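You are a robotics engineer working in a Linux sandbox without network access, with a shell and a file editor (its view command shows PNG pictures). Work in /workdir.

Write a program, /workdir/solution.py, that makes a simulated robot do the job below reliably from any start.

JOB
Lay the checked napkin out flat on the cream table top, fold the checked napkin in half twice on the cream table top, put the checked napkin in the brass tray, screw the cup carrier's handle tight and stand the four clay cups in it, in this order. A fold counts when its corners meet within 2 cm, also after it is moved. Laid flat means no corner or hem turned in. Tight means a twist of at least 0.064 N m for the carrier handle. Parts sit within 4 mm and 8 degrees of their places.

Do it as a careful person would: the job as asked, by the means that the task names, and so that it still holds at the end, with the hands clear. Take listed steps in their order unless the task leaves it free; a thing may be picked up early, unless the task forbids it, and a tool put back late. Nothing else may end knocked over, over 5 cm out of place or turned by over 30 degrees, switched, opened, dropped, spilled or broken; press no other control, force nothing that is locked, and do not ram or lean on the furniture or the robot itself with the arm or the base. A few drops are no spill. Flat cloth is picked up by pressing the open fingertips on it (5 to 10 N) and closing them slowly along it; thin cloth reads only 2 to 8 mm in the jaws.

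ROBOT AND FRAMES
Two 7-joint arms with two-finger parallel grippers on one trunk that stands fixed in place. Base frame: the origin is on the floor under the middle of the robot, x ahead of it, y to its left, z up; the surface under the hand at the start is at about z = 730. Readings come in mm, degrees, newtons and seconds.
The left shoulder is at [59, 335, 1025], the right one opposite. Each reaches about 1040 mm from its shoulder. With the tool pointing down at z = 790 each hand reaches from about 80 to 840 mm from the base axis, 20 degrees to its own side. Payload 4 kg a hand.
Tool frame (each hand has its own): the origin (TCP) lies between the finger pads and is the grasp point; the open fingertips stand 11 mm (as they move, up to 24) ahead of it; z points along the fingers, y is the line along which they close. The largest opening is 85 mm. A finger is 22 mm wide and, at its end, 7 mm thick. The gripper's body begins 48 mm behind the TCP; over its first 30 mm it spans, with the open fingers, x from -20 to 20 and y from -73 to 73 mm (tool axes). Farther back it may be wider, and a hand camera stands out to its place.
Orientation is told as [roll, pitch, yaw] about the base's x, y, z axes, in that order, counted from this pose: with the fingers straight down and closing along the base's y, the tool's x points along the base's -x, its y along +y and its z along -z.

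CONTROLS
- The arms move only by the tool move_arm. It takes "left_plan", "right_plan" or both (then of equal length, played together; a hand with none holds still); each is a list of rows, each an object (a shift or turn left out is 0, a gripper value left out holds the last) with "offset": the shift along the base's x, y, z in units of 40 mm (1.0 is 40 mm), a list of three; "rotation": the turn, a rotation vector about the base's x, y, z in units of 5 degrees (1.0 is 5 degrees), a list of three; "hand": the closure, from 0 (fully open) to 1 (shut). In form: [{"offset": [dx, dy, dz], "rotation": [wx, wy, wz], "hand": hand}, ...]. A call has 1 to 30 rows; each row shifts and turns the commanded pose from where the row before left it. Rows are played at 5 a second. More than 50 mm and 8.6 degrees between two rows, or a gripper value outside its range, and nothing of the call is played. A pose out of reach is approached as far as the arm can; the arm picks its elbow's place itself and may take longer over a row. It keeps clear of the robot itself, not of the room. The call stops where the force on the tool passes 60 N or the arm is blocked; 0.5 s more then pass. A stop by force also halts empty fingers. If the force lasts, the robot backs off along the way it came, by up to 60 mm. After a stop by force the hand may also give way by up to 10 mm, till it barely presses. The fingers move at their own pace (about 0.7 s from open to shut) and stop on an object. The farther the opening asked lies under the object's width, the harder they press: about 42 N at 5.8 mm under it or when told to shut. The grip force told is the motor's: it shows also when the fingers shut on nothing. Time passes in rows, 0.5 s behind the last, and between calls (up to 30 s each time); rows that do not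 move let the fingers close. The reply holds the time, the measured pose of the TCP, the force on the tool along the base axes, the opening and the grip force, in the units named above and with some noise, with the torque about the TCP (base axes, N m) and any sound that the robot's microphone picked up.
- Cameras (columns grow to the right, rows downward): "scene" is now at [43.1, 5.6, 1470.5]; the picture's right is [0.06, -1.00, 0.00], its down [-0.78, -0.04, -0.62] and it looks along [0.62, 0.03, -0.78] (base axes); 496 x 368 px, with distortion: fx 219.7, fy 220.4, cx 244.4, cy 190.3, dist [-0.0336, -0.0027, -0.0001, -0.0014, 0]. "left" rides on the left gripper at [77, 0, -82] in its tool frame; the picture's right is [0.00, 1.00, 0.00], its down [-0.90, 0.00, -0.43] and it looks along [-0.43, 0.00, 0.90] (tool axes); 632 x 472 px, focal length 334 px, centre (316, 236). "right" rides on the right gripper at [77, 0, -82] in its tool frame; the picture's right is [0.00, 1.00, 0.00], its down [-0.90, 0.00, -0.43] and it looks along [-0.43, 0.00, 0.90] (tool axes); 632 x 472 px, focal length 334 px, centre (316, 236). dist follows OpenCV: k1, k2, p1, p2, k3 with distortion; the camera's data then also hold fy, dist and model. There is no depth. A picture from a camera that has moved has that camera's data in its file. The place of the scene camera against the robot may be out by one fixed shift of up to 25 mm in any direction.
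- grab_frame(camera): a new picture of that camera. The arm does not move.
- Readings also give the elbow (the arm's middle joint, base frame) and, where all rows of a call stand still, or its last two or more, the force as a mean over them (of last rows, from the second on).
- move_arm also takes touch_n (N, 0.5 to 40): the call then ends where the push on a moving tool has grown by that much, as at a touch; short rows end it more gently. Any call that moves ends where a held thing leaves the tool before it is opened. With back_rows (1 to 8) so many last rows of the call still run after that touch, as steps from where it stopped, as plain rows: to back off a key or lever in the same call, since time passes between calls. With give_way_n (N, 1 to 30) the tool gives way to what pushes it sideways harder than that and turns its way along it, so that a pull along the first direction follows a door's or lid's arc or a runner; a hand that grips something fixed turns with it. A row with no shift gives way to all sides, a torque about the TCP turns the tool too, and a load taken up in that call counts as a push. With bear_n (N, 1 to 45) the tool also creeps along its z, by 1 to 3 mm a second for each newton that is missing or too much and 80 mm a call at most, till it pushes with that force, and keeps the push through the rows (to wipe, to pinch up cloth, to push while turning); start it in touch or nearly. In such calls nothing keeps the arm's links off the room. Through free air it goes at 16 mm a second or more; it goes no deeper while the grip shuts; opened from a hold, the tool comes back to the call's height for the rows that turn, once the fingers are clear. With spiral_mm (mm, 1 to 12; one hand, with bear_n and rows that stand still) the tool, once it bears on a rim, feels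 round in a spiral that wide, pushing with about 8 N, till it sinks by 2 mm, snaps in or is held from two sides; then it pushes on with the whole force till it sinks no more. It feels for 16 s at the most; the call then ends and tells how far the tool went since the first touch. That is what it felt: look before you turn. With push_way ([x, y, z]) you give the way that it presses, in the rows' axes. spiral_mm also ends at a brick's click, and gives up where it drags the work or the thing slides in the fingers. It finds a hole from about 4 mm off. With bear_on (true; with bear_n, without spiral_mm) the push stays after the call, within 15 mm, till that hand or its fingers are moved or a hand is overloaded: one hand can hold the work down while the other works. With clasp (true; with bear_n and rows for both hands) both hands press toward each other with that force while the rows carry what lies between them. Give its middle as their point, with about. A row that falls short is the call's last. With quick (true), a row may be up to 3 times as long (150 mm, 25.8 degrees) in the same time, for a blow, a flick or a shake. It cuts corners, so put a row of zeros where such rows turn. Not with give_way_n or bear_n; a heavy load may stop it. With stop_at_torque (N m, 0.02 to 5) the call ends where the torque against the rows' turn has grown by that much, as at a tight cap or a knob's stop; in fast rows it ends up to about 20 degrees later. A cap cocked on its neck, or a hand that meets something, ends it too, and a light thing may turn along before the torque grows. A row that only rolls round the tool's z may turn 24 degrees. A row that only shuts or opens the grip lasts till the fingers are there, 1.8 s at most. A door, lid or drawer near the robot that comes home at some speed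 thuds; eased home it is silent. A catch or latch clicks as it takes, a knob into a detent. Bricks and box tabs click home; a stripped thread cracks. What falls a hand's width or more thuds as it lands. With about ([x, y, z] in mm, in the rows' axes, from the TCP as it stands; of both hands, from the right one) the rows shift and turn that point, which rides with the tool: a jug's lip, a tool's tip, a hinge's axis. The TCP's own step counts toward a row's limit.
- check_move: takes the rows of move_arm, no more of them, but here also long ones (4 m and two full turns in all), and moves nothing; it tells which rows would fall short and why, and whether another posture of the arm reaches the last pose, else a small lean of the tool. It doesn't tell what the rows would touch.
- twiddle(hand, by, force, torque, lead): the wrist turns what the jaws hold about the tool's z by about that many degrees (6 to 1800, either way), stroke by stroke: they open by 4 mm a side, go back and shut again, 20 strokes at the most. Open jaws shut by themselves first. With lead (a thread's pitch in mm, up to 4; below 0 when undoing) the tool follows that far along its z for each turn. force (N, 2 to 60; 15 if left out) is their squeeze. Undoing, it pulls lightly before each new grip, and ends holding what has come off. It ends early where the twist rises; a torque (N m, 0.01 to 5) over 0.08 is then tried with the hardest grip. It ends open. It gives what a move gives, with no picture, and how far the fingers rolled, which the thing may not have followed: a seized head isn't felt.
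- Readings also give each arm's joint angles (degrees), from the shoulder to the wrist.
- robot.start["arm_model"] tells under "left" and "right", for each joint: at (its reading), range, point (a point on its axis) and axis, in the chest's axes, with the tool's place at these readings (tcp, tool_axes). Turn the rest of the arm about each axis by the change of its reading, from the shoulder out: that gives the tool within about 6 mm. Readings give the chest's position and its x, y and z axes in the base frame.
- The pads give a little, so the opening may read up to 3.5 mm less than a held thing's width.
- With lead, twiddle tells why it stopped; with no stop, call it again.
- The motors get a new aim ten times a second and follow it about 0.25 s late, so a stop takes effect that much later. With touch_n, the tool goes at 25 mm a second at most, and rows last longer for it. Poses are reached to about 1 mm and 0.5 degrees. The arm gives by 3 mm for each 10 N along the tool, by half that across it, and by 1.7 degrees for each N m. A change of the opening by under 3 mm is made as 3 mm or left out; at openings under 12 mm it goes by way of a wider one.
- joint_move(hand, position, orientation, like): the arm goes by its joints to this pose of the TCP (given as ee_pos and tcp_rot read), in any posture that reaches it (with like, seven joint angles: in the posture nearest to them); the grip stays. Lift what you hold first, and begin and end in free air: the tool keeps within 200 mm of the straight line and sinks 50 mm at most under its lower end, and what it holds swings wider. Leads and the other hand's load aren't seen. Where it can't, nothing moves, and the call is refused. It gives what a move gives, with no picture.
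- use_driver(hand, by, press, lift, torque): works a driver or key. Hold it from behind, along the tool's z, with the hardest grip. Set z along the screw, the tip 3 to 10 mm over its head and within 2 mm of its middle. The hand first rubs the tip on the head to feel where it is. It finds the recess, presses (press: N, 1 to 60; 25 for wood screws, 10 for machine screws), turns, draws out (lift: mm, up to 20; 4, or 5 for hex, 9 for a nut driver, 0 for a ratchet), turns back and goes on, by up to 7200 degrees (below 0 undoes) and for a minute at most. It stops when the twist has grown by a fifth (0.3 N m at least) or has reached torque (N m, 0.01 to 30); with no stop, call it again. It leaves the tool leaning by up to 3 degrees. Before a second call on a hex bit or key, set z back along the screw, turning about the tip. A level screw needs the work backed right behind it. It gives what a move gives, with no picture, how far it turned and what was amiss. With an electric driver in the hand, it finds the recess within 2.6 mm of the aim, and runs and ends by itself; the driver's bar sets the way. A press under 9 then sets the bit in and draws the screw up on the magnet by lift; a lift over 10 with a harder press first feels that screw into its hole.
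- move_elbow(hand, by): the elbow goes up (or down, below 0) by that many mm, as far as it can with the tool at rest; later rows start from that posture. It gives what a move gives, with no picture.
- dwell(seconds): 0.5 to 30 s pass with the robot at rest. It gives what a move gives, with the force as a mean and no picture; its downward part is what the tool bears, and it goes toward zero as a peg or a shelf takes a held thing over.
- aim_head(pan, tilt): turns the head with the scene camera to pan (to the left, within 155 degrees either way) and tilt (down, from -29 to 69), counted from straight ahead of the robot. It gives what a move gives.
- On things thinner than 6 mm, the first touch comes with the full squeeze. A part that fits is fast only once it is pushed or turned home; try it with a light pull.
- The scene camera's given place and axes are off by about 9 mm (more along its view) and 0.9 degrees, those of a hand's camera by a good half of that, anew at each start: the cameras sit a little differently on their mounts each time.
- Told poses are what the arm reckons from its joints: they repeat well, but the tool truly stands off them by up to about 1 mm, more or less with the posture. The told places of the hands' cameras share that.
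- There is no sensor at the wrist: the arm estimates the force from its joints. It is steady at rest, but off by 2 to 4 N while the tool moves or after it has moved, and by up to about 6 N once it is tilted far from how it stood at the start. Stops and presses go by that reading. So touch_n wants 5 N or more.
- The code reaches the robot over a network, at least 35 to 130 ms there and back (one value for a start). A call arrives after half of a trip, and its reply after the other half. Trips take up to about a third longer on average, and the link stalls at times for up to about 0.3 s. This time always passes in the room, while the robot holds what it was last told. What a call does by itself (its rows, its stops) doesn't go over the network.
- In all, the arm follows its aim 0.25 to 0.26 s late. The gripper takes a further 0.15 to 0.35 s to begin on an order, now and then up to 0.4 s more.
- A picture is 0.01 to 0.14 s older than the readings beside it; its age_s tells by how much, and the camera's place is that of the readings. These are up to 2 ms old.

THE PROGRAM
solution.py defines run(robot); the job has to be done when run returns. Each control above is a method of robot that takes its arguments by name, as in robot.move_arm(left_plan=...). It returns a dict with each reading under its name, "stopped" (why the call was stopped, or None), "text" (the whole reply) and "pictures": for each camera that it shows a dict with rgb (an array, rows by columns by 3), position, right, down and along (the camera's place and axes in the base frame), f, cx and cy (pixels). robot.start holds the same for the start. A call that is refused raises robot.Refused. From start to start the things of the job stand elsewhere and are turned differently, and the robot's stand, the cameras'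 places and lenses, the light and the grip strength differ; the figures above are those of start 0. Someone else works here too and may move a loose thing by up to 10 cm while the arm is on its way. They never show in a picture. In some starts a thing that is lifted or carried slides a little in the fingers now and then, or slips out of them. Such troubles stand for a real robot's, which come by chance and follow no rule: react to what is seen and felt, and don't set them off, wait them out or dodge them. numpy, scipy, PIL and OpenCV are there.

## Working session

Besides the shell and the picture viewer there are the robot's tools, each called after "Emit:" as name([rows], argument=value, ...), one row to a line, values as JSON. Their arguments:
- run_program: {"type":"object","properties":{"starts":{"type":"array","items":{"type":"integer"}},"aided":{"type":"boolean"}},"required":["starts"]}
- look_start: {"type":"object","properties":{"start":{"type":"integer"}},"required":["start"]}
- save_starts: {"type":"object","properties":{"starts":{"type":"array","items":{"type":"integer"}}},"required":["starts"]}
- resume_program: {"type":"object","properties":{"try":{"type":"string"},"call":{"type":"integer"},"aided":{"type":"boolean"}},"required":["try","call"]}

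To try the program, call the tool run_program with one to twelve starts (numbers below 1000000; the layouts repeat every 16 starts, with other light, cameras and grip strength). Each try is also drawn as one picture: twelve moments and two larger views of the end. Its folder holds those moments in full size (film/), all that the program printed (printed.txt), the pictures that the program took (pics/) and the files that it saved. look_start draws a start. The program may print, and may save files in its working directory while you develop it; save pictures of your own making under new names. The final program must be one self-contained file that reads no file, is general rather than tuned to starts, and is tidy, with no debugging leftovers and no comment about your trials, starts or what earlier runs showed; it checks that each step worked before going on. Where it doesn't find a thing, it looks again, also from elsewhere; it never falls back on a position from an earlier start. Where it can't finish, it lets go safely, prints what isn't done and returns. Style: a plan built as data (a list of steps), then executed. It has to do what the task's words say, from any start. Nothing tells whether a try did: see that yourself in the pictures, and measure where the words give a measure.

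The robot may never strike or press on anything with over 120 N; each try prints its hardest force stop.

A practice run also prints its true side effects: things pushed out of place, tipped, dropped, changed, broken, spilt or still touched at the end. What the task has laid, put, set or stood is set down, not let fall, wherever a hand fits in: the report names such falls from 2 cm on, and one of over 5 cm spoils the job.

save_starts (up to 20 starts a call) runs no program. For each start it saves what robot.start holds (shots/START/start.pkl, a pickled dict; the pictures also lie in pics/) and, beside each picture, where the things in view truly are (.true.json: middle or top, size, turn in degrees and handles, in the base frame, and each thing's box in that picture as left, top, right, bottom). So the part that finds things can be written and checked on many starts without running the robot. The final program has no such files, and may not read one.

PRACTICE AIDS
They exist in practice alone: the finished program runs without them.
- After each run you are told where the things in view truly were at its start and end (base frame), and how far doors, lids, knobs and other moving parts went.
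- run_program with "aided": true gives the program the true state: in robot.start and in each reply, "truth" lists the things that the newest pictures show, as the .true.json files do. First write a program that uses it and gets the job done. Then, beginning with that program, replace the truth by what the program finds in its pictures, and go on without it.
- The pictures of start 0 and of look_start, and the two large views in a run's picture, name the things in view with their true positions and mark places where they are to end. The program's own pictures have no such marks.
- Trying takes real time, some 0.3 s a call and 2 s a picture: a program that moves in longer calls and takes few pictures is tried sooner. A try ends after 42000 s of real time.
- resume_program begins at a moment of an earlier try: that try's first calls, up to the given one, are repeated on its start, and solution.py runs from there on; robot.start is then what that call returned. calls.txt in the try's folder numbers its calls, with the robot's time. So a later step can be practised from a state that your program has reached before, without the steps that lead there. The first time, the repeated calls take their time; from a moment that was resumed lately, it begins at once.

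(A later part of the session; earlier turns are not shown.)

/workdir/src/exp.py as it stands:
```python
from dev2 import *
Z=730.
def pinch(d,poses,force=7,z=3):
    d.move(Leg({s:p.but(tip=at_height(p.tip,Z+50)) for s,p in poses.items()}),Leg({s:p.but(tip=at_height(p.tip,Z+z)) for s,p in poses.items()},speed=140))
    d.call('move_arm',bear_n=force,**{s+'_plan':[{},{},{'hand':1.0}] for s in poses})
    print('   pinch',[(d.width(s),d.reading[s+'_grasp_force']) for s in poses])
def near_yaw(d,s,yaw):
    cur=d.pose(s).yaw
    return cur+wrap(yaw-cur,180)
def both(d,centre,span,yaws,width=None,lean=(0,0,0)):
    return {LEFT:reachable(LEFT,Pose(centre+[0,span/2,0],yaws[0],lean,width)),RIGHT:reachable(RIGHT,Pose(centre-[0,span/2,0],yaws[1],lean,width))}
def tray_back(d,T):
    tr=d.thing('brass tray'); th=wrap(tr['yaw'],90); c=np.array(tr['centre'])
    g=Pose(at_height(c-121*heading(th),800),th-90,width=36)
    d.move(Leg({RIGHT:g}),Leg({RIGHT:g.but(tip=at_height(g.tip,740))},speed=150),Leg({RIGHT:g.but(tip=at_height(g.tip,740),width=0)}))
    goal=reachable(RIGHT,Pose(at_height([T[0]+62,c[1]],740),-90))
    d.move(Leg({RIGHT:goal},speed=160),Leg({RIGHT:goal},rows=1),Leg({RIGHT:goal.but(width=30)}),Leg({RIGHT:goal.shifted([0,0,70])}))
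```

```bash
cd /workdir; cat src/find.py; cat src/dev2.py; cat solution.py
```

```text
from sight import *

# --- The things of the job (mm) ---
TABLE_Z, TABLE_HALF = 730.0, np.array([310.0, 470.0])
NAPKIN_SIDE = 334.0
TRAY_SIDE, TRAY_RIM, TRAY_FLOOR = 245.0, 22.0, 4.0
CARRIER_HALF, CARRIER_TOP, HOLE_OUT, HOLE_RADIUS = 80.0, 32.0, 60.7, 23.4
CUP_RADIUS, CUP_FOOT_RADIUS, CUP_HEIGHT, CUP_SEAT = 28.5, 19.0, 64.0, 9.0
HANDLE_HEIGHT, HANDLE_RADIUS, KNOB_MIDDLE, STEM_RADIUS, FOOT_HEIGHT = 127.0, 13.5, 112.0, 3.3, 13.5


class Look(View):
    """A hand camera's view with its colours told apart, relative to the table's own colour."""

    def __init__(self, picture, mount, pose, width, table_tint=None):
        super().__init__(picture, mount)
        hand = np.zeros(self.rgb.shape[:2], np.uint8)
        for block in hand_blocks(width)[:7] @ pose.axes().T + pose.tip:
            cv2.fillConvexPoly(hand, cv2.convexHull(self.project(block).astype(np.int32)), 1)
        self.seen = np.float32(cv2.dilate(hand, disc(3)) == 0)
        logs = np.log(cv2.GaussianBlur(self.rgb, (0, 0), 0.7) + 4)
        self.green = np.ascontiguousarray(logs[..., 1])
        tint = logs[..., :2] - logs[..., 1:]
        if table_tint is None:
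            pale = (np.abs(tint).max(2) < 0.5) & (self.green > np.percentile(self.green, 60)) & (self.seen > 0)
            table_tint = np.median(tint[:len(pale) // 2][pale[:len(pale) // 2]], axis=0)
        self.table_tint = table_tint
        reddish, yellowish = (tint - table_tint).transpose(2, 0, 1)
        lit = logs[..., 0] > np.percentile(logs[..., 0], 85) - 0.9
        self.red = np.float32(reddish - yellowish) * lit * self.seen
        self.brass = np.float32(yellowish - reddish > 0.3) * self.seen
        self.brown = np.float32((reddish > 0.2) & (self.red < 0.7)) * self.seen * (1 - self.brass)
        self.tinted = np.float32(np.abs(reddish) + np.abs(yellowish))


def disc(radius):
    return cv2.getStructuringElement(cv2.MORPH_ELLIPSE, (2 * radius + 1,) * 2)


def circle(count):
    return np.array([heading(angle) for angle in np.arange(count) * 360 / count])


class Ground:
    """A level plane round a point, as a map of 1 mm squares: columns along x, rows along y."""

    def __init__(self, centre, reach, z):
        self.origin = np.round(centre[:2]) - reach
        x, y = np.meshgrid(*(np.arange(2 * r) for r in np.broadcast_to(reach, 2)))
        self.points = np.dstack([x + self.origin[0], y + self.origin[1], np.full(x.shape, z)])

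    def draw(self, look, image):
        return sample(image, look.project(self.points), 0)

    def place(self, column_row):
        return at_height(np.asarray(column_row) + self.origin, TABLE_Z)

    def within(self, table, margin=0.0):
        return (np.abs(self.points[..., :2] - table[:2]) < TABLE_HALF + margin).all(2)


def largest_outline(mask):
    outlines = cv2.findContours(np.uint8(mask), cv2.RETR_EXTERNAL, cv2.CHAIN_APPROX_NONE)[0]
    return max(outlines, key=cv2.contourArea)[:, 0] if outlines else None


def edge_score(look, image, points, higher, contrast):
    """How well outlines (..., points, 3) lie on edges, from -1 to 1; hidden points count 0."""
    rise = sample(image, look.project(points + higher)) - sample(image, look.project(points - higher))
    return (np.clip(np.nan_to_num(rise) / contrast, -1, 1) * sample(look.seen, look.project(points), 0)).mean(-1)


def fit_place(look, image, outline, guess, contrast):
    """Fits a thing's place; outline(place) gives its edge points and the way to their brighter side."""
    def pixels(place):
        points, higher, along = outline(place)
        return edge_pixels(look, points, along, higher)

    image = np.where(look.seen > 0, image, np.float32("nan"))
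    return fit_edges(image, pixels, guess, np.full(len(guess), 5.0), contrast, (4, 2))


def find_table(look):
    """The table's middle, from its near right corner."""
    ground = Ground(look.position, 420, TABLE_Z)
    bright = look.green > np.percentile(look.green, 80) - 0.7
    top = ground.draw(look, np.clip(1.3 - look.tinted / 0.1, 0, 1) * bright * look.seen)
    seen = ground.draw(look, look.seen)
    sums = cv2.integral(np.float32(2 * top - seen))
    long, wide = 150, 50

    def block(rows, columns):
        """Mean over the block that begins at each square, offset so that indices stay alike."""
        (r0, r1), (c0, c1), end = rows, columns, len(top) - long

        def at(r, c):
            return sums[wide + r:end + r, wide + c:end + c]

        return (at(r1, c1) - at(r0, c1) - at(r1, c0) + at(r0, c0)) / ((r1 - r0) * (c1 - c0))

    score = (block((0, long), (0, 12)) - block((0, long), (-12, 0)) + block((0, 12), (0, long))
             - block((-12, 0), (0, long)) + block((0, wide), (0, wide)) - block((-wide, 0), (0, wide)))
    row, column = np.unravel_index(score.argmax(), score.shape)
    return ground.place(np.array([column, row]) + wide + TABLE_HALF) if score.max() > 3 else None


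def find_tray(look, table):
    """The tray's middle and yaw."""
    ground = Ground(table, TABLE_HALF.astype(int) + 25, TABLE_Z + TRAY_RIM)
    brass = np.uint8(ground.draw(look, look.brass) > 0.5)
    outline = largest_outline(cv2.morphologyEx(cv2.morphologyEx(brass, cv2.MORPH_CLOSE, disc(3)),
                                               cv2.MORPH_OPEN, disc(2)))
    if outline is None:
        return None
    middle, sides, yaw = cv2.minAreaRect(outline)
    if np.abs(np.array(sides) - TRAY_SIDE).max() > 9:
        return None
    return ground.place(middle), wrap(yaw, 90)


def carrier_outline(place):
    """Edges of the carrier's top plate; the plate is lighter than its holes, the table lighter still."""
    rim = circle(20)
    out = circle(4)
    side = np.cross(UP, out)
    steps = np.linspace(-60, 60, 10)[:, None, None]
    points = np.vstack([(HOLE_OUT * circle(8)[1::2, None] + HOLE_RADIUS * rim).reshape(-1, 3),
                        (CARRIER_HALF * out + steps * side).reshape(-1, 3)])
    higher = np.vstack([np.tile(rim, (4, 1)), np.tile(out, (len(steps), 1))])
    turn = Rotation.from_euler("z", place[2], degrees=True)
    higher = turn.apply(higher)
    return turn.apply(points) + at_height(place, TABLE_Z + CARRIER_TOP), higher, np.cross(UP, higher)


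def find_carrier(look, table):
    """The carrier's middle and yaw."""
    ground = Ground(table, TABLE_HALF.astype(int) + 25, TABLE_Z + CARRIER_TOP)
    brown = ground.draw(look, look.brown) * (ground.points[..., 0] < table[0] + 110)
    filled = cv2.blur(np.float32(brown), (130, 130))
    if filled.max() < 0.7:
        return None
    spots = ground.points[::3, ::3][filled[::3, ::3] > filled.max() - 0.1] * [1, 1, 0]
    best = (-1, None)
    for yaw in range(-45, 45, 3):
        points, higher, _ = carrier_outline([0, 0, yaw])
        scores = edge_score(look, look.green, spots[:, None] + points, 4 * higher, 0.4)
        best = max(best, (scores.max(), [*spots[scores.argmax(), :2], yaw]))
    place, share = fit_place(look, look.green, carrier_outline, best[1], 0.12)
    return (at_height(place, TABLE_Z), place[2]) if share > 0.3 else None


def cup_outline(look, feet):
    """Edges of upright cups with their feet at these points (..., 3)."""
    feet = np.asarray(feet, float)[..., None, :]
    away = (feet - look.position) * [1, 1, 0]
    away = away / np.maximum(np.linalg.norm(away, axis=-1, keepdims=True), 1e-6)
    rim = circle(32)
    ways = rim[:, :1] * away + rim[:, 1:2] * np.cross(UP, away)
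    radii = np.where(rim[:, :1] > -0.1, CUP_RADIUS - 0.4, CUP_RADIUS - 3)
    return feet + CUP_HEIGHT * UP + radii * ways, ways, np.cross(UP, ways)


def find_cups(look, table, lift=0.0):
    """The feet of the upright cups that stand that high over the table, the clearest first."""
    ground = Ground(table, TABLE_HALF.astype(int), TABLE_Z + lift + CUP_HEIGHT)
    brown = ground.draw(look, look.brown) * (ground.points[..., 0] < table[0] + 125)
    spots = ground.points[::2, ::2][cv2.blur(np.float32(brown), (37, 37))[::2, ::2] > 0.85] - CUP_HEIGHT * UP
    if not len(spots):
        return []
    points, higher, _ = cup_outline(look, spots)
    scores = edge_score(look, look.green, points, 2.2 * higher, 0.35)
    cups = []
    while scores.max() > 0.6:
        spot = spots[scores.argmax()]
        scores[np.linalg.norm(spots - spot, axis=1) < 50] = -1
        place, share = fit_place(look, look.green, lambda p: cup_outline(look, at_height(p, spot[2])), spot[:2], 0.15)
        if share > 0.6:
            cups.append(at_height(place, spot[2]))
    return cups


def handle_outline(look, foot):
    """Edges of the upright handle's brass foot and stem, and of its knob."""
    away = unit(at_height(foot - look.position, 0))
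    across = np.cross(UP, away)
    arc = circle(24)
    arc = arc[(arc[:, 0] > -0.3) & (np.abs(arc[:, 1]) > 0.4)]
    ways = arc[:, :1] * away + arc[:, 1:2] * across
    radii = np.r_[np.full(5, STEM_RADIUS), np.full(4, HANDLE_RADIUS - 0.5)][:, None]
    heights = np.r_[np.linspace(25, 60, 5), np.linspace(105, 118, 4)][:, None]
    points = [12.3 * ways + FOOT_HEIGHT * UP] + [sign * radii * across + heights * UP for sign in (1, -1)]
    higher = [ways] + [np.tile(sign * across, (len(radii), 1)) for sign in (1, -1)]
    along = [np.cross(UP, ways), np.tile(UP, (2 * len(radii), 1))]
    return foot + np.vstack(points), np.vstack(higher), np.vstack(along)


def find_handle(look, table):
    """The foot of the handle that stands loose on the table."""
    ground = Ground(table, TABLE_HALF.astype(int), TABLE_Z + FOOT_HEIGHT / 2)
    brass = np.float32(ground.draw(look, look.brass))
    scores = cv2.blur(brass, (15, 15)) - 2 * cv2.blur(brass, (61, 61))
    spots = ground.points[scores > 0.25] * [1, 1, 0] + TABLE_Z * UP
    if not len(spots):
        return None
    foot = spots[:, None] + 9 * circle(12) + FOOT_HEIGHT / 2 * UP
    knob = spots[:, None] + 9 * circle(12) + KNOB_MIDDLE * UP
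    stem = spots[:, None] + np.linspace(20, 90, 12)[:, None] * UP
    scores = (sample(look.brass, look.project(foot), 0) + sample(look.brown, look.project(knob), 0)
              + sample(np.maximum(look.brass, look.brown), look.project(stem), 0)).mean(1)
    if scores.max() < 2.2:
        return None
    guess = spots[scores > scores.max() - 0.1].mean(0)[:2]
    place, share = fit_place(look, -look.tinted, lambda p: handle_outline(look, at_height(p, TABLE_Z)), guess, 0.15)
    return at_height(place, TABLE_Z) if share > 0.4 else None


@dataclass
class Corner:
    tip: np.ndarray
    inward: np.ndarray
    angle: float
    square: float       # 1 where the weave runs along the edges of a right angle, -1 across them


class Napkin:
    """The napkin's outline as seen from above."""

    def __init__(self, ground, red, outline):
        self.mask = cv2.fillPoly(np.zeros(red.shape, np.uint8), [outline], 1)
        self.ground = ground
        self.spread = cv2.contourArea(outline) / NAPKIN_SIDE ** 2
        self.middle = ground.place(np.argwhere(self.mask).mean(0)[::-1])
        self.outline = self.even_steps(outline + ground.origin)
        slope = cv2.Sobel(red, cv2.CV_32F, 1, 0) + 1j * cv2.Sobel(red, cv2.CV_32F, 0, 1)
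        self.weave = slope ** 4 / (np.abs(slope) ** 2 + 1e-6) * cv2.erode(self.mask, disc(4))

    @staticmethod
    def even_steps(outline):
        """The outline in steps of 1 mm, anticlockwise."""
        if cv2.contourArea(np.float32(outline), oriented=True) < 0:
            outline = outline[::-1]
        loop = gaussian_filter1d(outline.astype(float), 1.5, axis=0, mode="wrap")
        loop = np.vstack([loop, loop[:1]])
        way = np.r_[0, np.cumsum(np.linalg.norm(np.diff(loop, axis=0), axis=1))]
        steps = np.arange(int(way[-1]))
        return np.c_[np.interp(steps, way, loop[:, 0]), np.interp(steps, way, loop[:, 1]), np.full(len(steps), TABLE_Z)]

    def corners(self):
        """Where the outline sticks out."""
        def along(mm):
            return np.roll(self.outline, -mm, axis=0)

        ahead, back = along(22) - self.outline, along(-22) - self.outline
        angles = np.degrees(np.arctan2(np.cross(ahead, back)[:, 2], (ahead * back).sum(1))) % 360
        corners = []
        for i in np.flatnonzero((angles == minimum_filter1d(angles, 37, mode="wrap")) & (angles < 140)):
            ahead, back = (unit(along(26 * way)[i] - along(5 * way)[i]) for way in (1, -1))
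            inward = unit(ahead + back)
            near = np.linalg.norm(self.ground.points - self.outline[i] - 24 * inward, axis=2) < 26
            weave = self.weave[near].sum() / (np.abs(self.weave[near]).sum() + 1e-6)
            square = -np.real(weave * np.exp(-4j * np.radians(azimuth(inward))))
            corners.append(Corner(self.outline[i] - inward, inward, np.degrees(np.arccos(ahead @ back)), square))
        return corners


def find_napkin(look, table, z=TABLE_Z + 1):
    """The napkin, if all of it is in the picture."""
    ground = Ground(table, TABLE_HALF.astype(int) + 30, z)
    red = ground.draw(look, look.red)
    checks = cv2.morphologyEx(np.uint8((red > 0.6) & ground.within(table, 5)), cv2.MORPH_OPEN, disc(1))
    stripes = np.uint8((red > 0.13) & (ground.draw(look, look.tinted) < 0.5)) & cv2.dilate(checks, disc(11))
    stripes = cv2.morphologyEx(stripes, cv2.MORPH_OPEN, disc(2))
    outline = largest_outline(cv2.morphologyEx(checks | stripes, cv2.MORPH_CLOSE, disc(8)))
    if outline is None or cv2.contourArea(outline) < 0.05 * NAPKIN_SIDE ** 2:
        return None
    napkin = Napkin(ground, red, outline)
    napkin.whole = not (cv2.dilate(napkin.mask, disc(4)) & (ground.draw(look, look.seen) < 0.5)).any()
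    return napkin


def pair_score(first, second):
    """How much two corners of the outline look like the two ends of one hem."""
    length, way = apart(first.tip, second.tip), unit(second.tip - first.tip)
    score = 3 * min(length / NAPKIN_SIDE, 1) - max(length - NAPKIN_SIDE - 12, 0) / 15
    slants = [wrap(azimuth(first.inward) - azimuth(way)), wrap(azimuth(-way) - azimuth(second.inward))]
    side = np.sign(sum(slants))
    for corner, slant in zip((first, second), slants):
        score += 0.5 * corner.square - max(corner.angle - 95, 0) / 30 - max(75 - corner.angle, 0) / 100
        score -= min(abs(side * slant - corner.angle / 2) / 30, 1.5)
    return score
"""Development rig: logs calls, saves pictures with truth."""
import json, os, time, pickle
import numpy as np
from motion import *
def startno(): return int(os.getcwd().split('start')[-1].split('_')[0])
class DevRig(Rig):
    def __init__(s,robot):
        super().__init__(robot); s.n=0; s.truth={}; s.t0=time.time(); s.take(robot.start)
        if 'left_ee_pos' not in s.reading: s.call('dwell',seconds=0.5)
    def take(s,r):
        by={}
        for t in r.get('truth') or []: by.setdefault(t['name'],[]).append(t)
        s.truth.update(by)
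    def call(s,control,**k):
        r=super().call(control,**k); s.n+=1; s.take(r)
        if r.get('stopped') and 'as was asked' not in r['stopped']: print('  stopped:',r['stopped'][:150])
        for cam,p in r.get('pictures',{}).items():
            os.makedirs('shots',exist_ok=True)
            pickle.dump({'pic':p,'cam':cam,'truth':r.get('truth'),'reading':{k:v for k,v in s.reading.items() if k not in('pictures','text','truth','arm_model')}},open(f'shots/{s.n:03d}_{cam}.pkl','wb'))
        return r
    def move(s,*legs,**k):
        st=super().move(*legs,**k)
        off=max(np.linalg.norm(s.pose(a).tip-g.tip) for a,g in legs[-1].goals.items())
        if off>6 and not k: print('  SHORT by',round(off),s.reading['text'].split('time_s')[0][:400].replace('\n',' '))
        return st
    def pic(s,cam): return s.call('grab_frame',camera=cam)['pictures'][cam]
    def thing(s,name): return s.truth[name][0]
    def corners(s): return np.array(s.thing('checked napkin')['own_corners'])
    def show(s,tag,arms=(LEFT,RIGHT),nap=True):
        o=f"[{s.n}] t={s.reading['time_s']} rt={time.time()-s.t0:.0f} {tag}:"
        for a in arms:
            p=s.pose(a); r=s.reading
            o+=f" {a[0].upper()}{np.round(p.tip).astype(int).tolist()} y{p.yaw:.0f} l{np.linalg.norm(p.lean):.0f} w{r[a+'_width']} F{np.round(r[a+'_wrist_force']).astype(int).tolist()} j3={r[a+'_joint angles'][2]:.0f} ey={r[a+'_elbow'][1]:.0f}"
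        if nap: o+=f" nap{s.corners().astype(int).tolist()} {s.thing('checked napkin')['lies_open']}"
        print(o.replace(', ',','))
import sys; sys.path.insert(0,'/workdir/src')
from exp import *
from sight import *
def run(robot):
    d=DevRig(robot); T=np.array(d.thing('cream table top')['top'])
    M={s:find_mount(robot.start['pictures'][s],d.pose(s)) for s in(LEFT,RIGHT)}
    pickle.dump((M,d.truth),open('mounts.pkl','wb'))
    def shot(s): d.pic(s)
    d.swing(LEFT,looking(LEFT,np.array([520,200,730]),450)); shot(LEFT)
    d.swing(RIGHT,looking(RIGHT,np.array([470,-280,730]),470)); shot(RIGHT)
    d.move(Leg({LEFT:looking(LEFT,T+[-100,290,0],470),RIGHT:looking(RIGHT,T+[-70,-200,0],470)})); shot(LEFT); shot(RIGHT)
    c=np.array(d.thing('cup carrier')['centre']); h=np.array(d.thing('carrier handle')['centre'])
    d.move(Leg({LEFT:looking(LEFT,at_height(c,760),270),RIGHT:looking(RIGHT,T+[-40,-100,0],330)})); shot(LEFT); shot(RIGHT)
    d.move(Leg({LEFT:reachable(LEFT,Pose(at_height(h,900),180))})); shot(LEFT)
    if min(M[LEFT] is None,M[RIGHT] is None): print('no mount')
```

```bash
cd /workdir; cat src/exp.py; for r in 008_start3 013_start3 015_start3 018_start3 019_start3 023_start3 024_start3; do echo "=== $r"; cat runs/$r/solution.py; done
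```

```text
from dev2 import *
Z=730.
def pinch(d,poses,force=7,z=3):
    d.move(Leg({s:p.but(tip=at_height(p.tip,Z+50)) for s,p in poses.items()}),Leg({s:p.but(tip=at_height(p.tip,Z+z)) for s,p in poses.items()},speed=140))
    d.call('move_arm',bear_n=force,**{s+'_plan':[{},{},{'hand':1.0}] for s in poses})
    print('   pinch',[(d.width(s),d.reading[s+'_grasp_force']) for s in poses])
def near_yaw(d,s,yaw):
    cur=d.pose(s).yaw
    return cur+wrap(yaw-cur,180)
def both(d,centre,span,yaws,width=None,lean=(0,0,0)):
    return {LEFT:reachable(LEFT,Pose(centre+[0,span/2,0],yaws[0],lean,width)),RIGHT:reachable(RIGHT,Pose(centre-[0,span/2,0],yaws[1],lean,width))}
def tray_back(d,T):
    tr=d.thing('brass tray'); th=wrap(tr['yaw'],90); c=np.array(tr['centre'])
    g=Pose(at_height(c-121*heading(th),800),th-90,width=36)
    d.move(Leg({RIGHT:g}),Leg({RIGHT:g.but(tip=at_height(g.tip,740))},speed=150),Leg({RIGHT:g.but(tip=at_height(g.tip,740),width=0)}))
    goal=reachable(RIGHT,Pose(at_height([T[0]+62,c[1]],740),-90))
    d.move(Leg({RIGHT:goal},speed=160),Leg({RIGHT:goal},rows=1),Leg({RIGHT:goal.but(width=30)}),Leg({RIGHT:goal.shifted([0,0,70])}))
=== 008_start3
import sys; sys.path.insert(0,'/workdir/src')
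from exp import *
def run(robot):
    d=DevRig(robot); v=startno()//16
    T=at_height(d.thing('cream table top')['top'],0)
    def P(x,y,z): return T+[x,y,Z+z]
    d.swing(LEFT,Pose(np.array([480,200,1000.]),90)); d.show('swingL',nap=0)
    d.swing(RIGHT,Pose(np.array([480,-250,900.]),270)); d.show('swingR',nap=0)
    tray_back(d,T); d.show('tray',[RIGHT],0)
    cs=d.corners(); ax=azimuth(cs[0]-cs[2])+26
    pr=Pose(cs[2]+17*heading(ax-45),near_yaw(d,RIGHT,ax-45),width=30)
    if v==0: pl=Pose(cs[0]-17*heading(ax-45),near_yaw(d,LEFT,ax-45),width=30)
    else: pl=Pose(cs[0]-22*heading(ax-45),near_yaw(d,LEFT,ax+45),width=24)
    pinch(d,{LEFT:reachable(LEFT,pl,heading(pl.yaw)),RIGHT:reachable(RIGHT,pr,heading(pr.yaw))}); d.pic(LEFT); d.show('pinched')
    l,r=d.pose(LEFT),d.pose(RIGHT)
    yaws=(90,270) if v==0 else (l.yaw+wrap(180-l.yaw,180),270)
    d.move(Leg({LEFT:l.shifted([0,-20,120]),RIGHT:r.shifted([0,-20,120])},speed=200),Leg(both(d,P(-250,-150,340),300,yaws))); d.pic('scene'); d.show('up')
    st=d.move(Leg(both(d,P(-250,-150,340),480,yaws),speed=25),touch_n=5); d.pic('scene'); d.show('stretch'); print(st)
    span=apart(d.pose(LEFT).tip,d.pose(RIGHT).tip)-6
    d.move(Leg(both(d,P(-280,-170,300),span,yaws),speed=150),Leg(both(d,P(-60,-170,70),span,yaws),speed=150),Leg(both(d,P(20,-170,8),span,yaws),speed=150),Leg(both(d,P(20,-170,8),span,yaws,30)),Leg(both(d,P(20,-170,8),span,yaws),rows=2),Leg(both(d,P(20,-170,60),span,yaws)))
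    d.move(Leg({LEFT:Pose(P(-130,130,330),90),RIGHT:Pose(P(-130,-300,330),270,width=85)})); d.pic(RIGHT); d.show('laid')
=== 013_start3
import sys; sys.path.insert(0,'/workdir/src')
from exp import *
def run(robot):
    d=DevRig(robot); d.pic('scene')
    T=at_height(d.thing('cream table top')['top'],0)
    def P(x,y,z): return T+[x,y,Z+z]
    def look(tag):
        d.move(Leg({LEFT:Pose(P(-130,130,330),90),RIGHT:Pose(P(-130,-180,360),270,width=85)})); d.pic(RIGHT); d.show(tag)
    cs=d.corners(); ax=azimuth(cs[3]-cs[2])
    pl=Pose(cs[3]-17*heading(ax+45),ax+45,width=30)
    pr=Pose(cs[2]+17*heading(ax-45),ax+135,width=30)
    pinch(d,{LEFT:reachable(LEFT,pl,heading(pl.yaw)),RIGHT:reachable(RIGHT,pr,heading(pr.yaw))},rows=5); d.pic(LEFT); d.pic(RIGHT); d.show('pinched')
    if min(d.width(LEFT),d.width(RIGHT))<.5: return
    yaws=(135,225); span=293
    d.move(Leg(both(d,P(-150,-200,230),span,yaws)),Leg(both(d,P(150,-210,350),span,yaws)),Leg(both(d,P(150,-210,325),span,yaws),rows=2)); d.pic('scene'); d.show('up')
    d.move(Leg(both(d,P(-20,-200,250),span,yaws),speed=200),Leg(both(d,P(-220,-190,60),span,yaws),speed=200),Leg(both(d,P(-280,-190,4),span,yaws),speed=120))
    d.move(Leg(both(d,P(-280,-190,4),span+14,yaws,32),rows=3),Leg(both(d,P(-280,-190,4),span+14,yaws),rows=2),Leg(both(d,P(-280,-190,60),span+14,yaws)))
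    look('laid')
    if d.thing('checked napkin')['lies_open']<.93: return
    cs=d.corners(); ax=azimuth(cs[0]-cs[1])
    pl=Pose(cs[0]-17*heading(ax-45),ax-45,width=30)
    pr=Pose(cs[1]+17*heading(ax+45),ax+225,width=30)
    pinch(d,{LEFT:reachable(LEFT,pl,heading(pl.yaw)),RIGHT:reachable(RIGHT,pr,heading(pr.yaw))},rows=5); d.show('pinched')
    if min(d.width(LEFT),d.width(RIGHT))<.5: return
    a=(cs[0]+cs[1])/2; b=(cs[2]+cs[3])/2; yaws=(70,290); span=287
    def Q(s,z): return at_height(a+s*(b-a),Z+z)
    d.move(Leg(both(d,Q(.2,90),span,(45,315)),speed=200),Leg(both(d,Q(.5,130),span,yaws),speed=200),Leg(both(d,Q(.8,80),span,yaws),speed=200),Leg(both(d,Q(.98,6),span,yaws),speed=120)); d.pic(LEFT); d.pic(RIGHT); d.show('over')
    d.move(Leg(both(d,Q(.98,6),span+16,yaws,32),rows=3),Leg(both(d,Q(.98,6),span+16,yaws),rows=2),Leg(both(d,Q(.98,60),span+16,yaws)))
    look('folded')
=== 015_start3
import sys; sys.path.insert(0,'/workdir/src')
from exp import *
def run(robot):
    d=DevRig(robot); d.pic('scene')
    T=at_height(d.thing('cream table top')['top'],0)
    def P(x,y,z): return T+[x,y,Z+z]
    def look(tag,y=-110):
        d.move(Leg({LEFT:Pose(P(-130,200,300),d.pose(LEFT).yaw),RIGHT:Pose(P(-170,y,300),d.pose(RIGHT).yaw,width=85)})); d.pic(RIGHT); d.show(tag)
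    def pair(c,az,span,turn,width=None):
        u=heading(az); return {s:reachable(s,Pose(c+sg*u*span/2,az+t,width=width),u) for s,sg,t in((LEFT,1,turn[0]),(RIGHT,-1,turn[1]))}
    def lay(end,lead,az,span,turn,hang,drag,nudge=18):
        u=heading(lead); e=np.array(end)
        def Q(s,z,w=None): return {k:reachable(k,Pose(e-s*u+[0,0,z]+sg*heading(az)*span/2,az+t,width=w)) for k,sg,t in((LEFT,1,turn[0]),(RIGHT,-1,turn[1]))}
        d.move(Leg(Q(hang+drag,hang+30)),Leg(Q(hang+drag,hang),rows=2)); d.pic('scene'); d.show('hang')
        d.move(Leg(Q(hang*.75,hang*.72),speed=200),Leg(Q(45,30),speed=200),Leg(Q(0,7),speed=110),Leg(Q(0,7,22),rows=2),Leg(Q(0,7),rows=2),Leg(Q(-nudge,8),rows=2),Leg(Q(-nudge-3,60)))
    cs=d.corners(); a=(cs[0]+cs[3])/2; b=(cs[1]+cs[2])/2
    az=azimuth(a-b); span=apart(a,b)-18; turn=(180,180)
    pinch(d,pair((a+b)/2,az,span,turn,30)); d.show('pinched')
    if min(d.width(LEFT),d.width(RIGHT))<.5: return
    d.move(Leg(pair(at_height((a+b)/2,Z+150),az,span,turn),speed=200))
    lay(P(-123,-10,0),90,0,span,turn,165,70); look('fold1',-150)
    cs=d.corners(); b=cs.mean(0); a=b+[0,167,0]; az=90; span=147; turn=(180,0)
    pinch(d,pair((a+b)/2,az,span,turn,30)); d.show('pinched')
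    if min(d.width(LEFT),d.width(RIGHT))<.5: return
    d.move(Leg(pair(at_height((a+b)/2,Z+150),az,span,turn),speed=200))
    lay(P(-60,-50,0),0,90,span,turn,165,70); look('fold2',-90)
    cs=d.corners(); c=cs.mean(0)+[167-19,83,0]
    tr=d.thing('brass tray'); g=reachable(RIGHT,Pose(at_height(np.array(tr['centre'])-[121,0,0],800),90,width=36),heading(0))
    d.move(Leg({RIGHT:g}),Leg({RIGHT:g.but(tip=at_height(g.tip,740))},speed=150),Leg({RIGHT:g.but(tip=at_height(g.tip,740),width=0)}))
    home=np.array([634,-299,734.]); goal=Pose(at_height(home-121*heading(-14),740),76)
    d.move(Leg({RIGHT:goal},speed=160),Leg({RIGHT:goal},rows=1),Leg({RIGHT:goal.but(width=30)}),Leg({RIGHT:goal.shifted([0,0,70])}))
    pinch(d,pair(at_height(c,Z+3),az,span,turn,30)); d.pic(LEFT); d.pic(RIGHT); d.show('pinched')
    if min(d.width(LEFT),d.width(RIGHT))<.5: return
    d.move(Leg(pair(at_height(c-[60,0,0],Z+180),az,span,turn),speed=200))
    lay(home+heading(-14)*70,-14,76,span,turn,155,90,10); look('tray',-290)
=== 018_start3
import sys; sys.path.insert(0,'/workdir/src')
from exp import *
def run(robot):
    d=DevRig(robot); d.pic('scene')
    T=at_height(d.thing('cream table top')['top'],0)
    def P(x,y,z): return T+[x,y,Z+z]
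    def look(tag,y=-110):
        d.move(Leg({LEFT:Pose(P(-130,200,300),d.pose(LEFT).yaw),RIGHT:Pose(P(-170,y,300),d.pose(RIGHT).yaw,width=85)})); d.pic(RIGHT); d.show(tag)
    def pair(c,az,span,turn,width=None):
        u=heading(az); return {s:reachable(s,Pose(c+sg*u*span/2,az+t,width=width),u) for s,sg,t in((LEFT,1,turn[0]),(RIGHT,-1,turn[1]))}
    def lay(end,lead,az,span,turn,hang,drag,nudge=18):
        u=heading(lead); e=np.array(end)
        def Q(s,z,w=None): return {k:reachable(k,Pose(e-s*u+[0,0,z]+sg*heading(az)*span/2,az+t,width=w)) for k,sg,t in((LEFT,1,turn[0]),(RIGHT,-1,turn[1]))}
        d.move(Leg(Q(hang+drag,hang+30)),Leg(Q(hang+drag,hang),rows=2)); d.pic('scene'); d.show('hang')
        d.move(Leg(Q(hang*.75,hang*.72),speed=200),Leg(Q(45,30),speed=200),Leg(Q(0,7),speed=110),Leg(Q(0,7,22),rows=2),Leg(Q(0,7),rows=2),Leg(Q(-nudge,8),rows=2),Leg(Q(-nudge-3,60)))
    cs=d.corners(); b=cs.mean(0); a=b+[0,167,0]; az=90; span=143; turn=(180,0)
    pinch(d,pair((a+b)/2,az,span,turn,38)); d.show('pinched')
    if min(d.width(LEFT),d.width(RIGHT))<.5: return
    d.move(Leg(pair(at_height((a+b)/2,Z+150),az,span,turn),speed=200))
    lay(P(-60,-50,0),0,90,span,turn,165,70); look('fold2',-90)
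    cs=d.corners(); c=cs.mean(0)+[167-21,83,0]
    tr=d.thing('brass tray'); g=reachable(RIGHT,Pose(at_height(np.array(tr['centre'])-[121,0,0],800),90,width=36),heading(0))
    d.move(Leg({RIGHT:g}),Leg({RIGHT:g.but(tip=at_height(g.tip,740))},speed=150),Leg({RIGHT:g.but(tip=at_height(g.tip,740),width=0)}))
    home=np.array([634,-299,734.]); goal=Pose(at_height(home-121*heading(-14),740),76)
    d.move(Leg({RIGHT:goal},speed=160),Leg({RIGHT:goal},rows=1),Leg({RIGHT:goal.but(width=30)}),Leg({RIGHT:goal.shifted([0,0,70])}))
    pinch(d,pair(at_height(c,Z+3),az,span,turn,36),z=6); d.pic(LEFT); d.pic(RIGHT); d.show('pinched')
    if min(d.width(LEFT),d.width(RIGHT))<.5: return
    d.move(Leg(pair(at_height(c-[60,0,0],Z+180),az,span,turn),speed=200))
    lay(home+heading(-14)*70,-14,76,span,turn,155,90,10); look('tray',-290)
=== 019_start3
import sys; sys.path.insert(0,'/workdir/src')
from exp import *
def run(robot):
    d=DevRig(robot); d.pic('scene')
    for k,v in d.truth.items():
        if 'carrier' in k or 'cup' in k: print(v)
    def st(tag):
        r=d.reading; print(tag,'t',r['time_s'],np.round(d.pose(LEFT).tip,1).tolist(),round(d.pose(LEFT).yaw),r['left_width'],r['left_grasp_force'],r['left_wrist_force'],r['left_wrist_torque'],r['text'].split('time_s')[0][:400].replace('\n',' '))
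        h=d.thing('carrier handle'); c=d.thing('cup carrier'); print('     ',{k:v for k,v in h.items() if k not in('name','box')},c['centre'],c['yaw'])
    h=np.array(d.thing('carrier handle')['centre']); c=np.array(d.thing('cup carrier')['centre'])
    d.move(Leg({RIGHT:Pose(np.array([450,-250,1000.]),180)}))
    d.swing(LEFT,Pose(np.array([600,250,1000.]),180)); d.pic(LEFT)
    d.move(Leg({LEFT:Pose(at_height(c-[40,0,0],860),180,width=85)})); d.pic(LEFT)
    d.move(Leg({LEFT:Pose(at_height(h-[40,0,0],910),180,width=85)})); d.pic(LEFT)
    d.move(Leg({LEFT:Pose(at_height(h,880),180,width=50)}),Leg({LEFT:Pose(at_height(h,830),180)},speed=120)); d.pic(LEFT)
    d.call('move_arm',left_plan=[{'hand':1.0}]); st('grip'); d.pic(LEFT)
    d.move(Leg({LEFT:Pose(at_height(h,920),180)}),Leg({LEFT:Pose(at_height(c,920),180)}),Leg({LEFT:Pose(at_height(c,882),180)},speed=100)); d.pic(LEFT); st('over')
    d.move(Leg({LEFT:Pose(at_height(c,855),180)},speed=25),touch_n=5); st('touch'); d.pic(LEFT)
=== 023_start3
import sys; sys.path.insert(0,'/workdir/src')
from exp import *
def run(robot):
    d=DevRig(robot); d.pic('scene')
    def st(tag):
        r=d.reading; h=d.thing('carrier handle'); c=d.thing('cup carrier')
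        print(tag,r['time_s'],np.round(d.pose(LEFT).tip,1).tolist(),round(d.pose(LEFT).yaw),r['left_width'],'Fz',r['left_wrist_force'][2],'Tz',r['left_wrist_torque'][2],'ey',round(r['left_elbow'][1]),'|h',h['yaw'],h['foot_top_z'][0],'c',c['centre'][:2],c['yaw'])
    def roll(a,step=13.):
        n=int(np.ceil(abs(a)/step)); return [{'rotation':[0,0,a/n/5]}]*n
    d.call('move_arm',left_plan=[{'hand':closure(36)}]*2+roll(45,24)); st('back')
    stops=0
    for k in range(18):
        r=d.call('twiddle',hand=LEFT,by=180,lead=1.,torque=.12); d.pic('scene'); st('turn')
        ex={k:v for k,v in r.items() if not k.startswith(('left','right','chest','head')) and k not in('text','truth','pictures','time_s')}
        if k==0: print(r['text'][:1500])
        print('   ',ex)
        stops+=abs(r['fingers rolled'])<170
        if 225-d.pose(LEFT).yaw>3: d.call('move_arm',left_plan=roll(225-d.pose(LEFT).yaw))
        if stops>2 or abs(d.thing('cup carrier')['yaw']+84)>25: break
=== 024_start3
import sys; sys.path.insert(0,'/workdir/src')
from exp import *
def about(tcp,yaw,lean,width=None):
    p=Pose(np.array(tcp,float),yaw,lean,width); return p.shifted(TCP_TO_TIP*p.axes()[:,2])
def run(robot):
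    d=DevRig(robot); d.pic('scene')
    def tz(tag):
        v=[d.call('dwell',seconds=.5)['left_wrist_torque'][2] for _ in range(12)]; d.pic('scene')
        print(tag,round(np.mean(v),3),round(np.std(v),3),d.thing('carrier handle')['yaw'],d.thing('cup carrier')['yaw'])
    roll=lambda a,n:[{'rotation':[0,0,a/n/5]}]*n
    d.call('move_arm',left_plan=roll(60,6)); d.call('move_arm',left_plan=[{'hand':1.}])
    d.call('move_arm',left_plan=roll(-6,4)); tz('twisted')
    d.call('move_arm',left_plan=[{'hand':closure(40)}]); tz('free')
    p=d.pose(LEFT); d.move(Leg({LEFT:p.shifted([0,0,90])}))
    d.move(Leg({LEFT:Pose(np.array([560,120,900.]),180,width=68),RIGHT:Pose(np.array([520,-120,960.]),180)}))
    r=Rotation.from_matrix(np.array([[0,0,1.],[1,0,0],[0,1,0]]).T@TOOL_DOWN).as_euler('xyz',degrees=True)
    try:
        d.call('joint_move',hand=RIGHT,position=[560,-130,940],orientation=r.tolist()); d.pic(RIGHT)
        d.move(Leg({LEFT:Pose(np.array([560,120,900.]),90)})); d.pic(RIGHT)
    except Exception as e: print(e)
    c=d.thing('cup carrier'); C=np.array(c['centre']); cups=[np.array(t['centre']) for t in d.truth['clay tea cup']]
    d.pic('scene'); cups=[np.array(t['centre']) for t in d.truth['clay tea cup']]; print(cups)
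    outs=sorted([wrap(c['yaw']+45+90*k) for k in range(4)],key=lambda a:-heading(a)[1])
    for cup,o in zip(sorted(cups,key=lambda p:-p[1]),outs):
        hole=C+63.6*heading(o)
        y=90 if cup[1]>380 else 180
        f=lambda p,z,y,w=None:about(at_height(p,z),y,12*heading(y),w)
        d.move(Leg({LEFT:f(cup,900,y,72)}),Leg({LEFT:f(cup,840,y)})); d.pic(LEFT)
        d.move(Leg({LEFT:f(cup,792,y)},speed=100)); d.call('move_arm',left_plan=[{'hand':1.}]); d.show('grip',(LEFT,),0)
        y2=min([(o+180+k)%360 for k in(-40,0,40)],key=lambda a:abs(a-150))
        d.move(Leg({LEFT:f(cup,880,y)})); d.pic(LEFT)
        d.move(Leg({LEFT:f(cup,970,y)}),Leg({LEFT:f(hole,970,y2)}),Leg({LEFT:f(hole,845,y2)},speed=150)); d.pic(LEFT)
        print(d.move(Leg({LEFT:f(hole,790,y2)},speed=25),touch_n=5)); d.show('down',(LEFT,),0); print(d.reading['left_ee_pos']); d.pic(LEFT)
        p=d.pose(LEFT); d.move(Leg({LEFT:p.but(width=70)}),Leg({LEFT:p},rows=3),Leg({LEFT:p.shifted([0,0,130])})); d.pic(LEFT); d.pic('scene')
        print(np.round(hole),[(t['centre'],t['tilt']) for t in d.truth['clay tea cup']])
```

```bash
cd /workdir; cat tools/testfind.py tools/napview.py tools/data.py tools/sheet.py tools/truth_summary.py; python3 tools/truth_summary.py 3; cat shots/3/pics/*scene*.true.json | head -c 5000
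```

```text
import sys,time; sys.path.insert(0,'/workdir/tools')
from data import *
from find import *
def look(run,n,tint=None):
    d,m,T,rig=shot(run,n); s=d['cam']; return Look(d['pic'],m,rig.pose(s),rig.width(s),tint),T
def err(p,q): return None if p is None else np.round(np.array(p)[:2]-np.array(q)[:2],1).tolist()
if __name__=='__main__':
  for s in range(96,104):
    run=f'025_start{s}'; R,T=look(run,4); L,_=look(run,2); tb=np.array(T['cream table top'][0]['top']); o=f'{s} table {err(find_table(R),tb)}'
    for n in(7,):
        l,T=look(run,n,R.table_tint); t=find_tray(l,tb); k=T['brass tray'][0]; o+=f" tray {t and (err(t[0],k['centre']),round(wrap(t[1]-k['yaw'],90),1))}"
    for n in(6,9):
        l,T=look(run,n,L.table_tint); t=find_carrier(l,tb); k=T['cup carrier'][0]; o+=f" car {t and (err(t[0],k['centre']),round(wrap(t[1]-k['yaw'],90),1))}"
    for n in(2,6,12):
        l,T=look(run,n,L.table_tint); o+=f" h {err(find_handle(l,tb),T['carrier handle'][0]['centre'])}"
    print(o.replace(', ',',').replace('np.float64',''));o='   '
    for n in(6,12):
        l,T=look(run,n,L.table_tint); o+=' cups '+str([min((err(c,k['centre']) for k in T['clay tea cup']),key=np.linalg.norm) for c in find_cups(l,tb)])
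    print(o.replace(', ',','))
import sys; sys.path.insert(0,'/workdir/tools')
from testfind import *
def draw(l,tb,T,k=1.1,half=(190,230),tag=''):
    n=find_napkin(l,tb); c=n.middle if n else tb+[-120,-120,0]
    X,Y=np.meshgrid(np.arange(c[0]+half[0],c[0]-half[0],-1/k),np.arange(c[1]+half[1],c[1]-half[1],-1/k),indexing='ij')
    im=np.nan_to_num(sample(l.rgb,l.project(np.stack([X,Y,np.full_like(X,731)],-1))))
    im=(255*(im/255)**.8).astype('u1')[:int(2*half[0]*k),:int(2*half[1]*k),::-1].copy()
    q=lambda p:(int(round((c[1]+half[1]-p[1])*k)),int(round((c[0]+half[0]-p[0])*k)))
    nap=T.get('checked napkin',[None])[0]
    if nap:
        for i,p in enumerate(nap['own_corners']): cv2.circle(im,q(p),3,(255,255,0),1); cv2.putText(im,f'{i}:{p[2]-730:.0f}',np.add(q(p),(5,-5)),0,.45,(255,255,0))
    if n:
        for p in n.outline[::4]: cv2.circle(im,q(p),0,(0,255,0),-1)
        cs=n.corners()
        for a in cs: cv2.line(im,q(a.tip),q(a.tip+20*a.inward),(0,255,255),1); cv2.putText(im,f'{a.angle:.0f}/{a.square:.1f}',np.add(q(a.tip-14*a.inward),(-22,5)),0,.35,(0,0,0))
        ps=sorted(combinations(cs,2),key=lambda p:-pair_score(*p))
        for j,(a,b) in enumerate(ps[:2]): cv2.line(im,q(a.tip),q(b.tip),(255,0,0),2-j); cv2.putText(im,f'{pair_score(a,b):.1f}',q((a.tip+b.tip)/2),0,.5,(255,255,255),2)
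        tag+=f" {n.spread:.2f}/{nap and nap['lies_open']} {n.whole}"
    cv2.putText(im,tag,(4,16),0,.5,(0,0,0),2); return im
def sheet(ims,cols,out='/workdir/viz/a.png'):
    while len(ims)%cols: ims.append(ims[0]*0)
    cv2.imwrite(out,np.vstack([np.hstack(ims[i:i+cols]) for i in range(0,len(ims),cols)]))
if __name__=='__main__':
    ims=[]
    for s in range(96,104):
        run=f'025_start{s}'; R,T=look(run,4); l,T=look(run,7,R.table_tint); ims.append(draw(l,np.array(T['cream table top'][0]['top']),T,1.35,(120,170),str(s)))
    sheet(ims,4,'/workdir/viz/r1.png'); ims=[]
    for run,n in(('008_start3',14),('009_start3',13),('013_start3',11),('018_start3',9)):
        l,T=look(run,n); ims.append(draw(l,np.array([670,10,730]),T,1.0,(190,229.5),run))
    sheet(ims,4,'/workdir/viz/r2.png')
import sys,pickle,glob,os; sys.path.insert(0,'/workdir/src')
from sight import *
def shot(run,n):
    f=glob.glob(f'/workdir/runs/{run}/shots/{n:03d}_*.pkl')[0]; d=pickle.load(open(f,'rb'))
    if os.path.exists(f'/workdir/runs/{run}/mounts.pkl'): M,T=pickle.load(open(f'/workdir/runs/{run}/mounts.pkl','rb')); m=M[d['cam']]
    else: m=pickle.load(open('/workdir/viz/mounts.pkl','rb'))[(run.split('start')[1],d['cam'])]; T={}
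    T=dict(T); by={}
    for t in d['truth'] or []: by.setdefault(t['name'],[]).append(t)
    for k,v in by.items():
        if len(v)>=len(T.get(k,[])): T[k]=v
    class R: start=d['reading']
    return d,m,T,Rig(R)
def ring(c,r,z,n=40): return at_height(c,z)+r*np.array([heading(a) for a in np.arange(n)*360/n])
def crop(v,pts,c,half,k=3):
    u=v.project(c); im=cv2.warpAffine((255*(v.rgb/255)**.7).astype('u1')[...,::-1].copy(),np.array([[k,0,k*(half-u[0])],[0,k,k*(half-u[1])]]),(int(2*half*k),)*2,flags=cv2.INTER_CUBIC)
    for p in v.project(pts): cv2.circle(im,tuple(int(round(q)) for q in k*(p-u+half)),1,(0,255,0),-1)
    return im
import sys,glob
import numpy as np,cv2
# usage: sheet.py out cols width files...
out,cols,w=sys.argv[1],int(sys.argv[2]),int(sys.argv[3])
fs=sys.argv[4:]
h=int(w*472/632)
ims=[]
for f in fs:
    im=cv2.resize(cv2.imread(f),(w,h),interpolation=cv2.INTER_AREA if w<632 else cv2.INTER_CUBIC)
    cv2.putText(im,f.split('/')[1][:14]+' '+f.split('/')[-1][:-4],(4,14),0,0.45,(0,255,255),1)
    ims.append(im)
while len(ims)%cols: ims.append(np.zeros_like(ims[0]))
cv2.imwrite(out,np.vstack([np.hstack(ims[i:i+cols]) for i in range(0,len(ims),cols)]))
import json,glob,pickle,sys
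import numpy as np
for s in map(int,sys.argv[1:]):
    d=pickle.load(open(f'shots/{s}/start.pkl','rb'))
    things={}
    print('=== start',s,'L',d['left_ee_pos'],d['left_tcp_rot'],'R',d['right_ee_pos'],d['right_tcp_rot'],'head',d['head pan, tilt'],'chest',d['chest position'], {k:(v['rgb'].shape,v['f']) for k,v in d['pictures'].items()})
    t=json.load(open(f'shots/{s}/pics/000_scene.true.json'))
    for th in t['things']:
        print('  ',{k:v for k,v in th.items() if k not in('box','corners','tilt')})
=== start 3 L [473.6, 268.0, 1015.7] [0.2, 0.0, -0.4] R [530.7, -117.5, 978.1] [0.0, 0.0, -0.1] head [4.6, 55.0] chest [0.1, -0.0, 1024.8] {'scene': ((368, 496, 3), 220.3), 'right': ((472, 632, 3), 333.7), 'left': ((472, 632, 3), 333.7)}
   {'name': 'checked napkin', 'centre': [605.0, -3.0, 746.0], 'top_z': 776.0, 'own_corners': [[613.0, 113.0, 732.0], [589.0, 2.0, 730.0], [608.0, -122.0, 731.0], [643.0, 27.0, 730.0]], 'lies_open': 0.17}
   {'name': 'cream table top', 'top': [670.0, 10.0, 730.0], 'size': [940.0, 620.0], 'yaw': -90.0}
   {'name': 'tea tray', 'top': [634.0, -299.0, 734.0], 'size': [239.0, 239.0], 'yaw': -104.0}
   {'name': 'cup carrier', 'centre': [458.0, 289.0, 753.0], 'size': [160.0, 160.0, 46.0], 'yaw': -83.0, 'foot_top_z': [730.0, 776.0]}
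   {'name': 'clay tea cup', 'centre': [569.0, 437.0, 762.0], 'size': [57.0, 57.0, 64.0], 'yaw': 108.0, 'foot_top_z': [730.0, 794.0]}
   {'name': 'clay tea cup', 'centre': [604.0, 310.0, 762.0], 'size': [57.0, 57.0, 64.0], 'yaw': 124.0, 'foot_top_z': [730.0, 794.0]}
   {'name': 'clay tea cup', 'centre': [685.0, 416.0, 762.0], 'size': [57.0, 57.0, 64.0], 'yaw': -91.0, 'foot_top_z': [730.0, 794.0]}
   {'name': 'clay tea cup', 'centre': [702.0, 338.0, 762.0], 'size': [57.0, 57.0, 64.0], 'yaw': -90.0, 'foot_top_z': [730.0, 794.0]}
   {'name': 'carrier handle', 'centre': [686.0, 210.0, 793.0], 'size': [27.0, 27.0, 127.0], 'yaw': -114.0, 'foot_top_z': [730.0, 857.0]}
   {'name': 'brass tray', 'centre': [634.0, -299.0, 741.0], 'size': [245.0, 245.0, 22.0], 'yaw': -104.0, 'foot_top_z': [730.0, 752.0]}
   {'name': 'carrier leaflet', 'centre': [862.0, 238.0, 863.0], 'size': [420.0, 193.0, 265.0], 'yaw': -93.0, 'foot_top_z': [730.0, 995.0]}
{"time_s": 0.0, "things": [{"name": "checked napkin", "centre": [605.0, -3.0, 746.0], "corners": [[681.0, -78.0, 738.0], [613.0, 113.0, 732.0], [535.0, 53.0, 748.0], [608.0, -122.0, 731.0]], "top_z": 776.0, "own_corners": [[613.0, 113.0, 732.0], [589.0, 2.0, 730.0], [608.0, -122.0, 731.0], [643.0, 27.0, 730.0]], "lies_open": 0.17, "box": [233, 162, 287, 189]}, {"name": "cream table top", "top": [670.0, 10.0, 730.0], "size": [940.0, 620.0], "yaw": -90.0}, {"name": "tea tray", "top": [634.0, -299.0, 734.0], "size": [239.0, 239.0], "yaw": -104.0}, {"name": "cup carrier", "centre": [458.0, 289.0, 753.0], "size": [160.0, 160.0, 46.0], "yaw": -83.0, "tilt": 0, "foot_top_z": [730.0, 776.0], "box": [159, 179, 206, 219]}, {"name": "clay tea cup", "centre": [569.0, 437.0, 762.0], "size": [57.0, 57.0, 64.0], "yaw": 108.0, "tilt": 0, "foot_top_z": [730.0, 794.0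], "box": [145, 161, 161, 180]}, {"name": "clay tea cup", "centre": [604.0, 310.0, 762.0], "size": [57.0, 57.0, 64.0], "yaw": 124.0, "tilt": 0, "foot_top_z": [730.0, 794.0], "box": [178, 157, 192, 176]}, {"name": "clay tea cup", "centre": [685.0, 416.0, 762.0], "size": [57.0, 57.0, 64.0], "yaw": -91.0, "tilt": 0, "foot_top_z": [730.0, 794.0], "box": [159, 142, 173, 160]}, {"name": "clay tea cup", "centre": [702.0, 338.0, 762.0], "size": [57.0, 57.0, 64.0], "yaw": -90.0, "tilt": 0, "foot_top_z": [730.0, 794.0], "box": [177, 141, 191, 157]}, {"name": "carrier handle", "centre": [686.0, 210.0, 793.0], "size": [27.0, 27.0, 127.0], "yaw": -114.0, "tilt": 0, "foot_top_z": [730.0, 857.0], "box": [207, 136, 217, 162]}, {"name": "brass tray", "centre": [634.0, -299.0, 741.0], "size": [245.0, 245.0, 22.0], "yaw": -104.0, "tilt": 0, "foot_top_z": [730.0, 752.0], "box": [296, 148, 361, 205]}, {"name": "carrier leaflet", "centre": [862.0, 238.0, 863.0], "size": [420.0, 193.0, 265.0], "yaw": -93.0, "tilt": 0, "foot_top_z": [730.0, 995.0], "box": [161, 71, 260, 151]}]}
```

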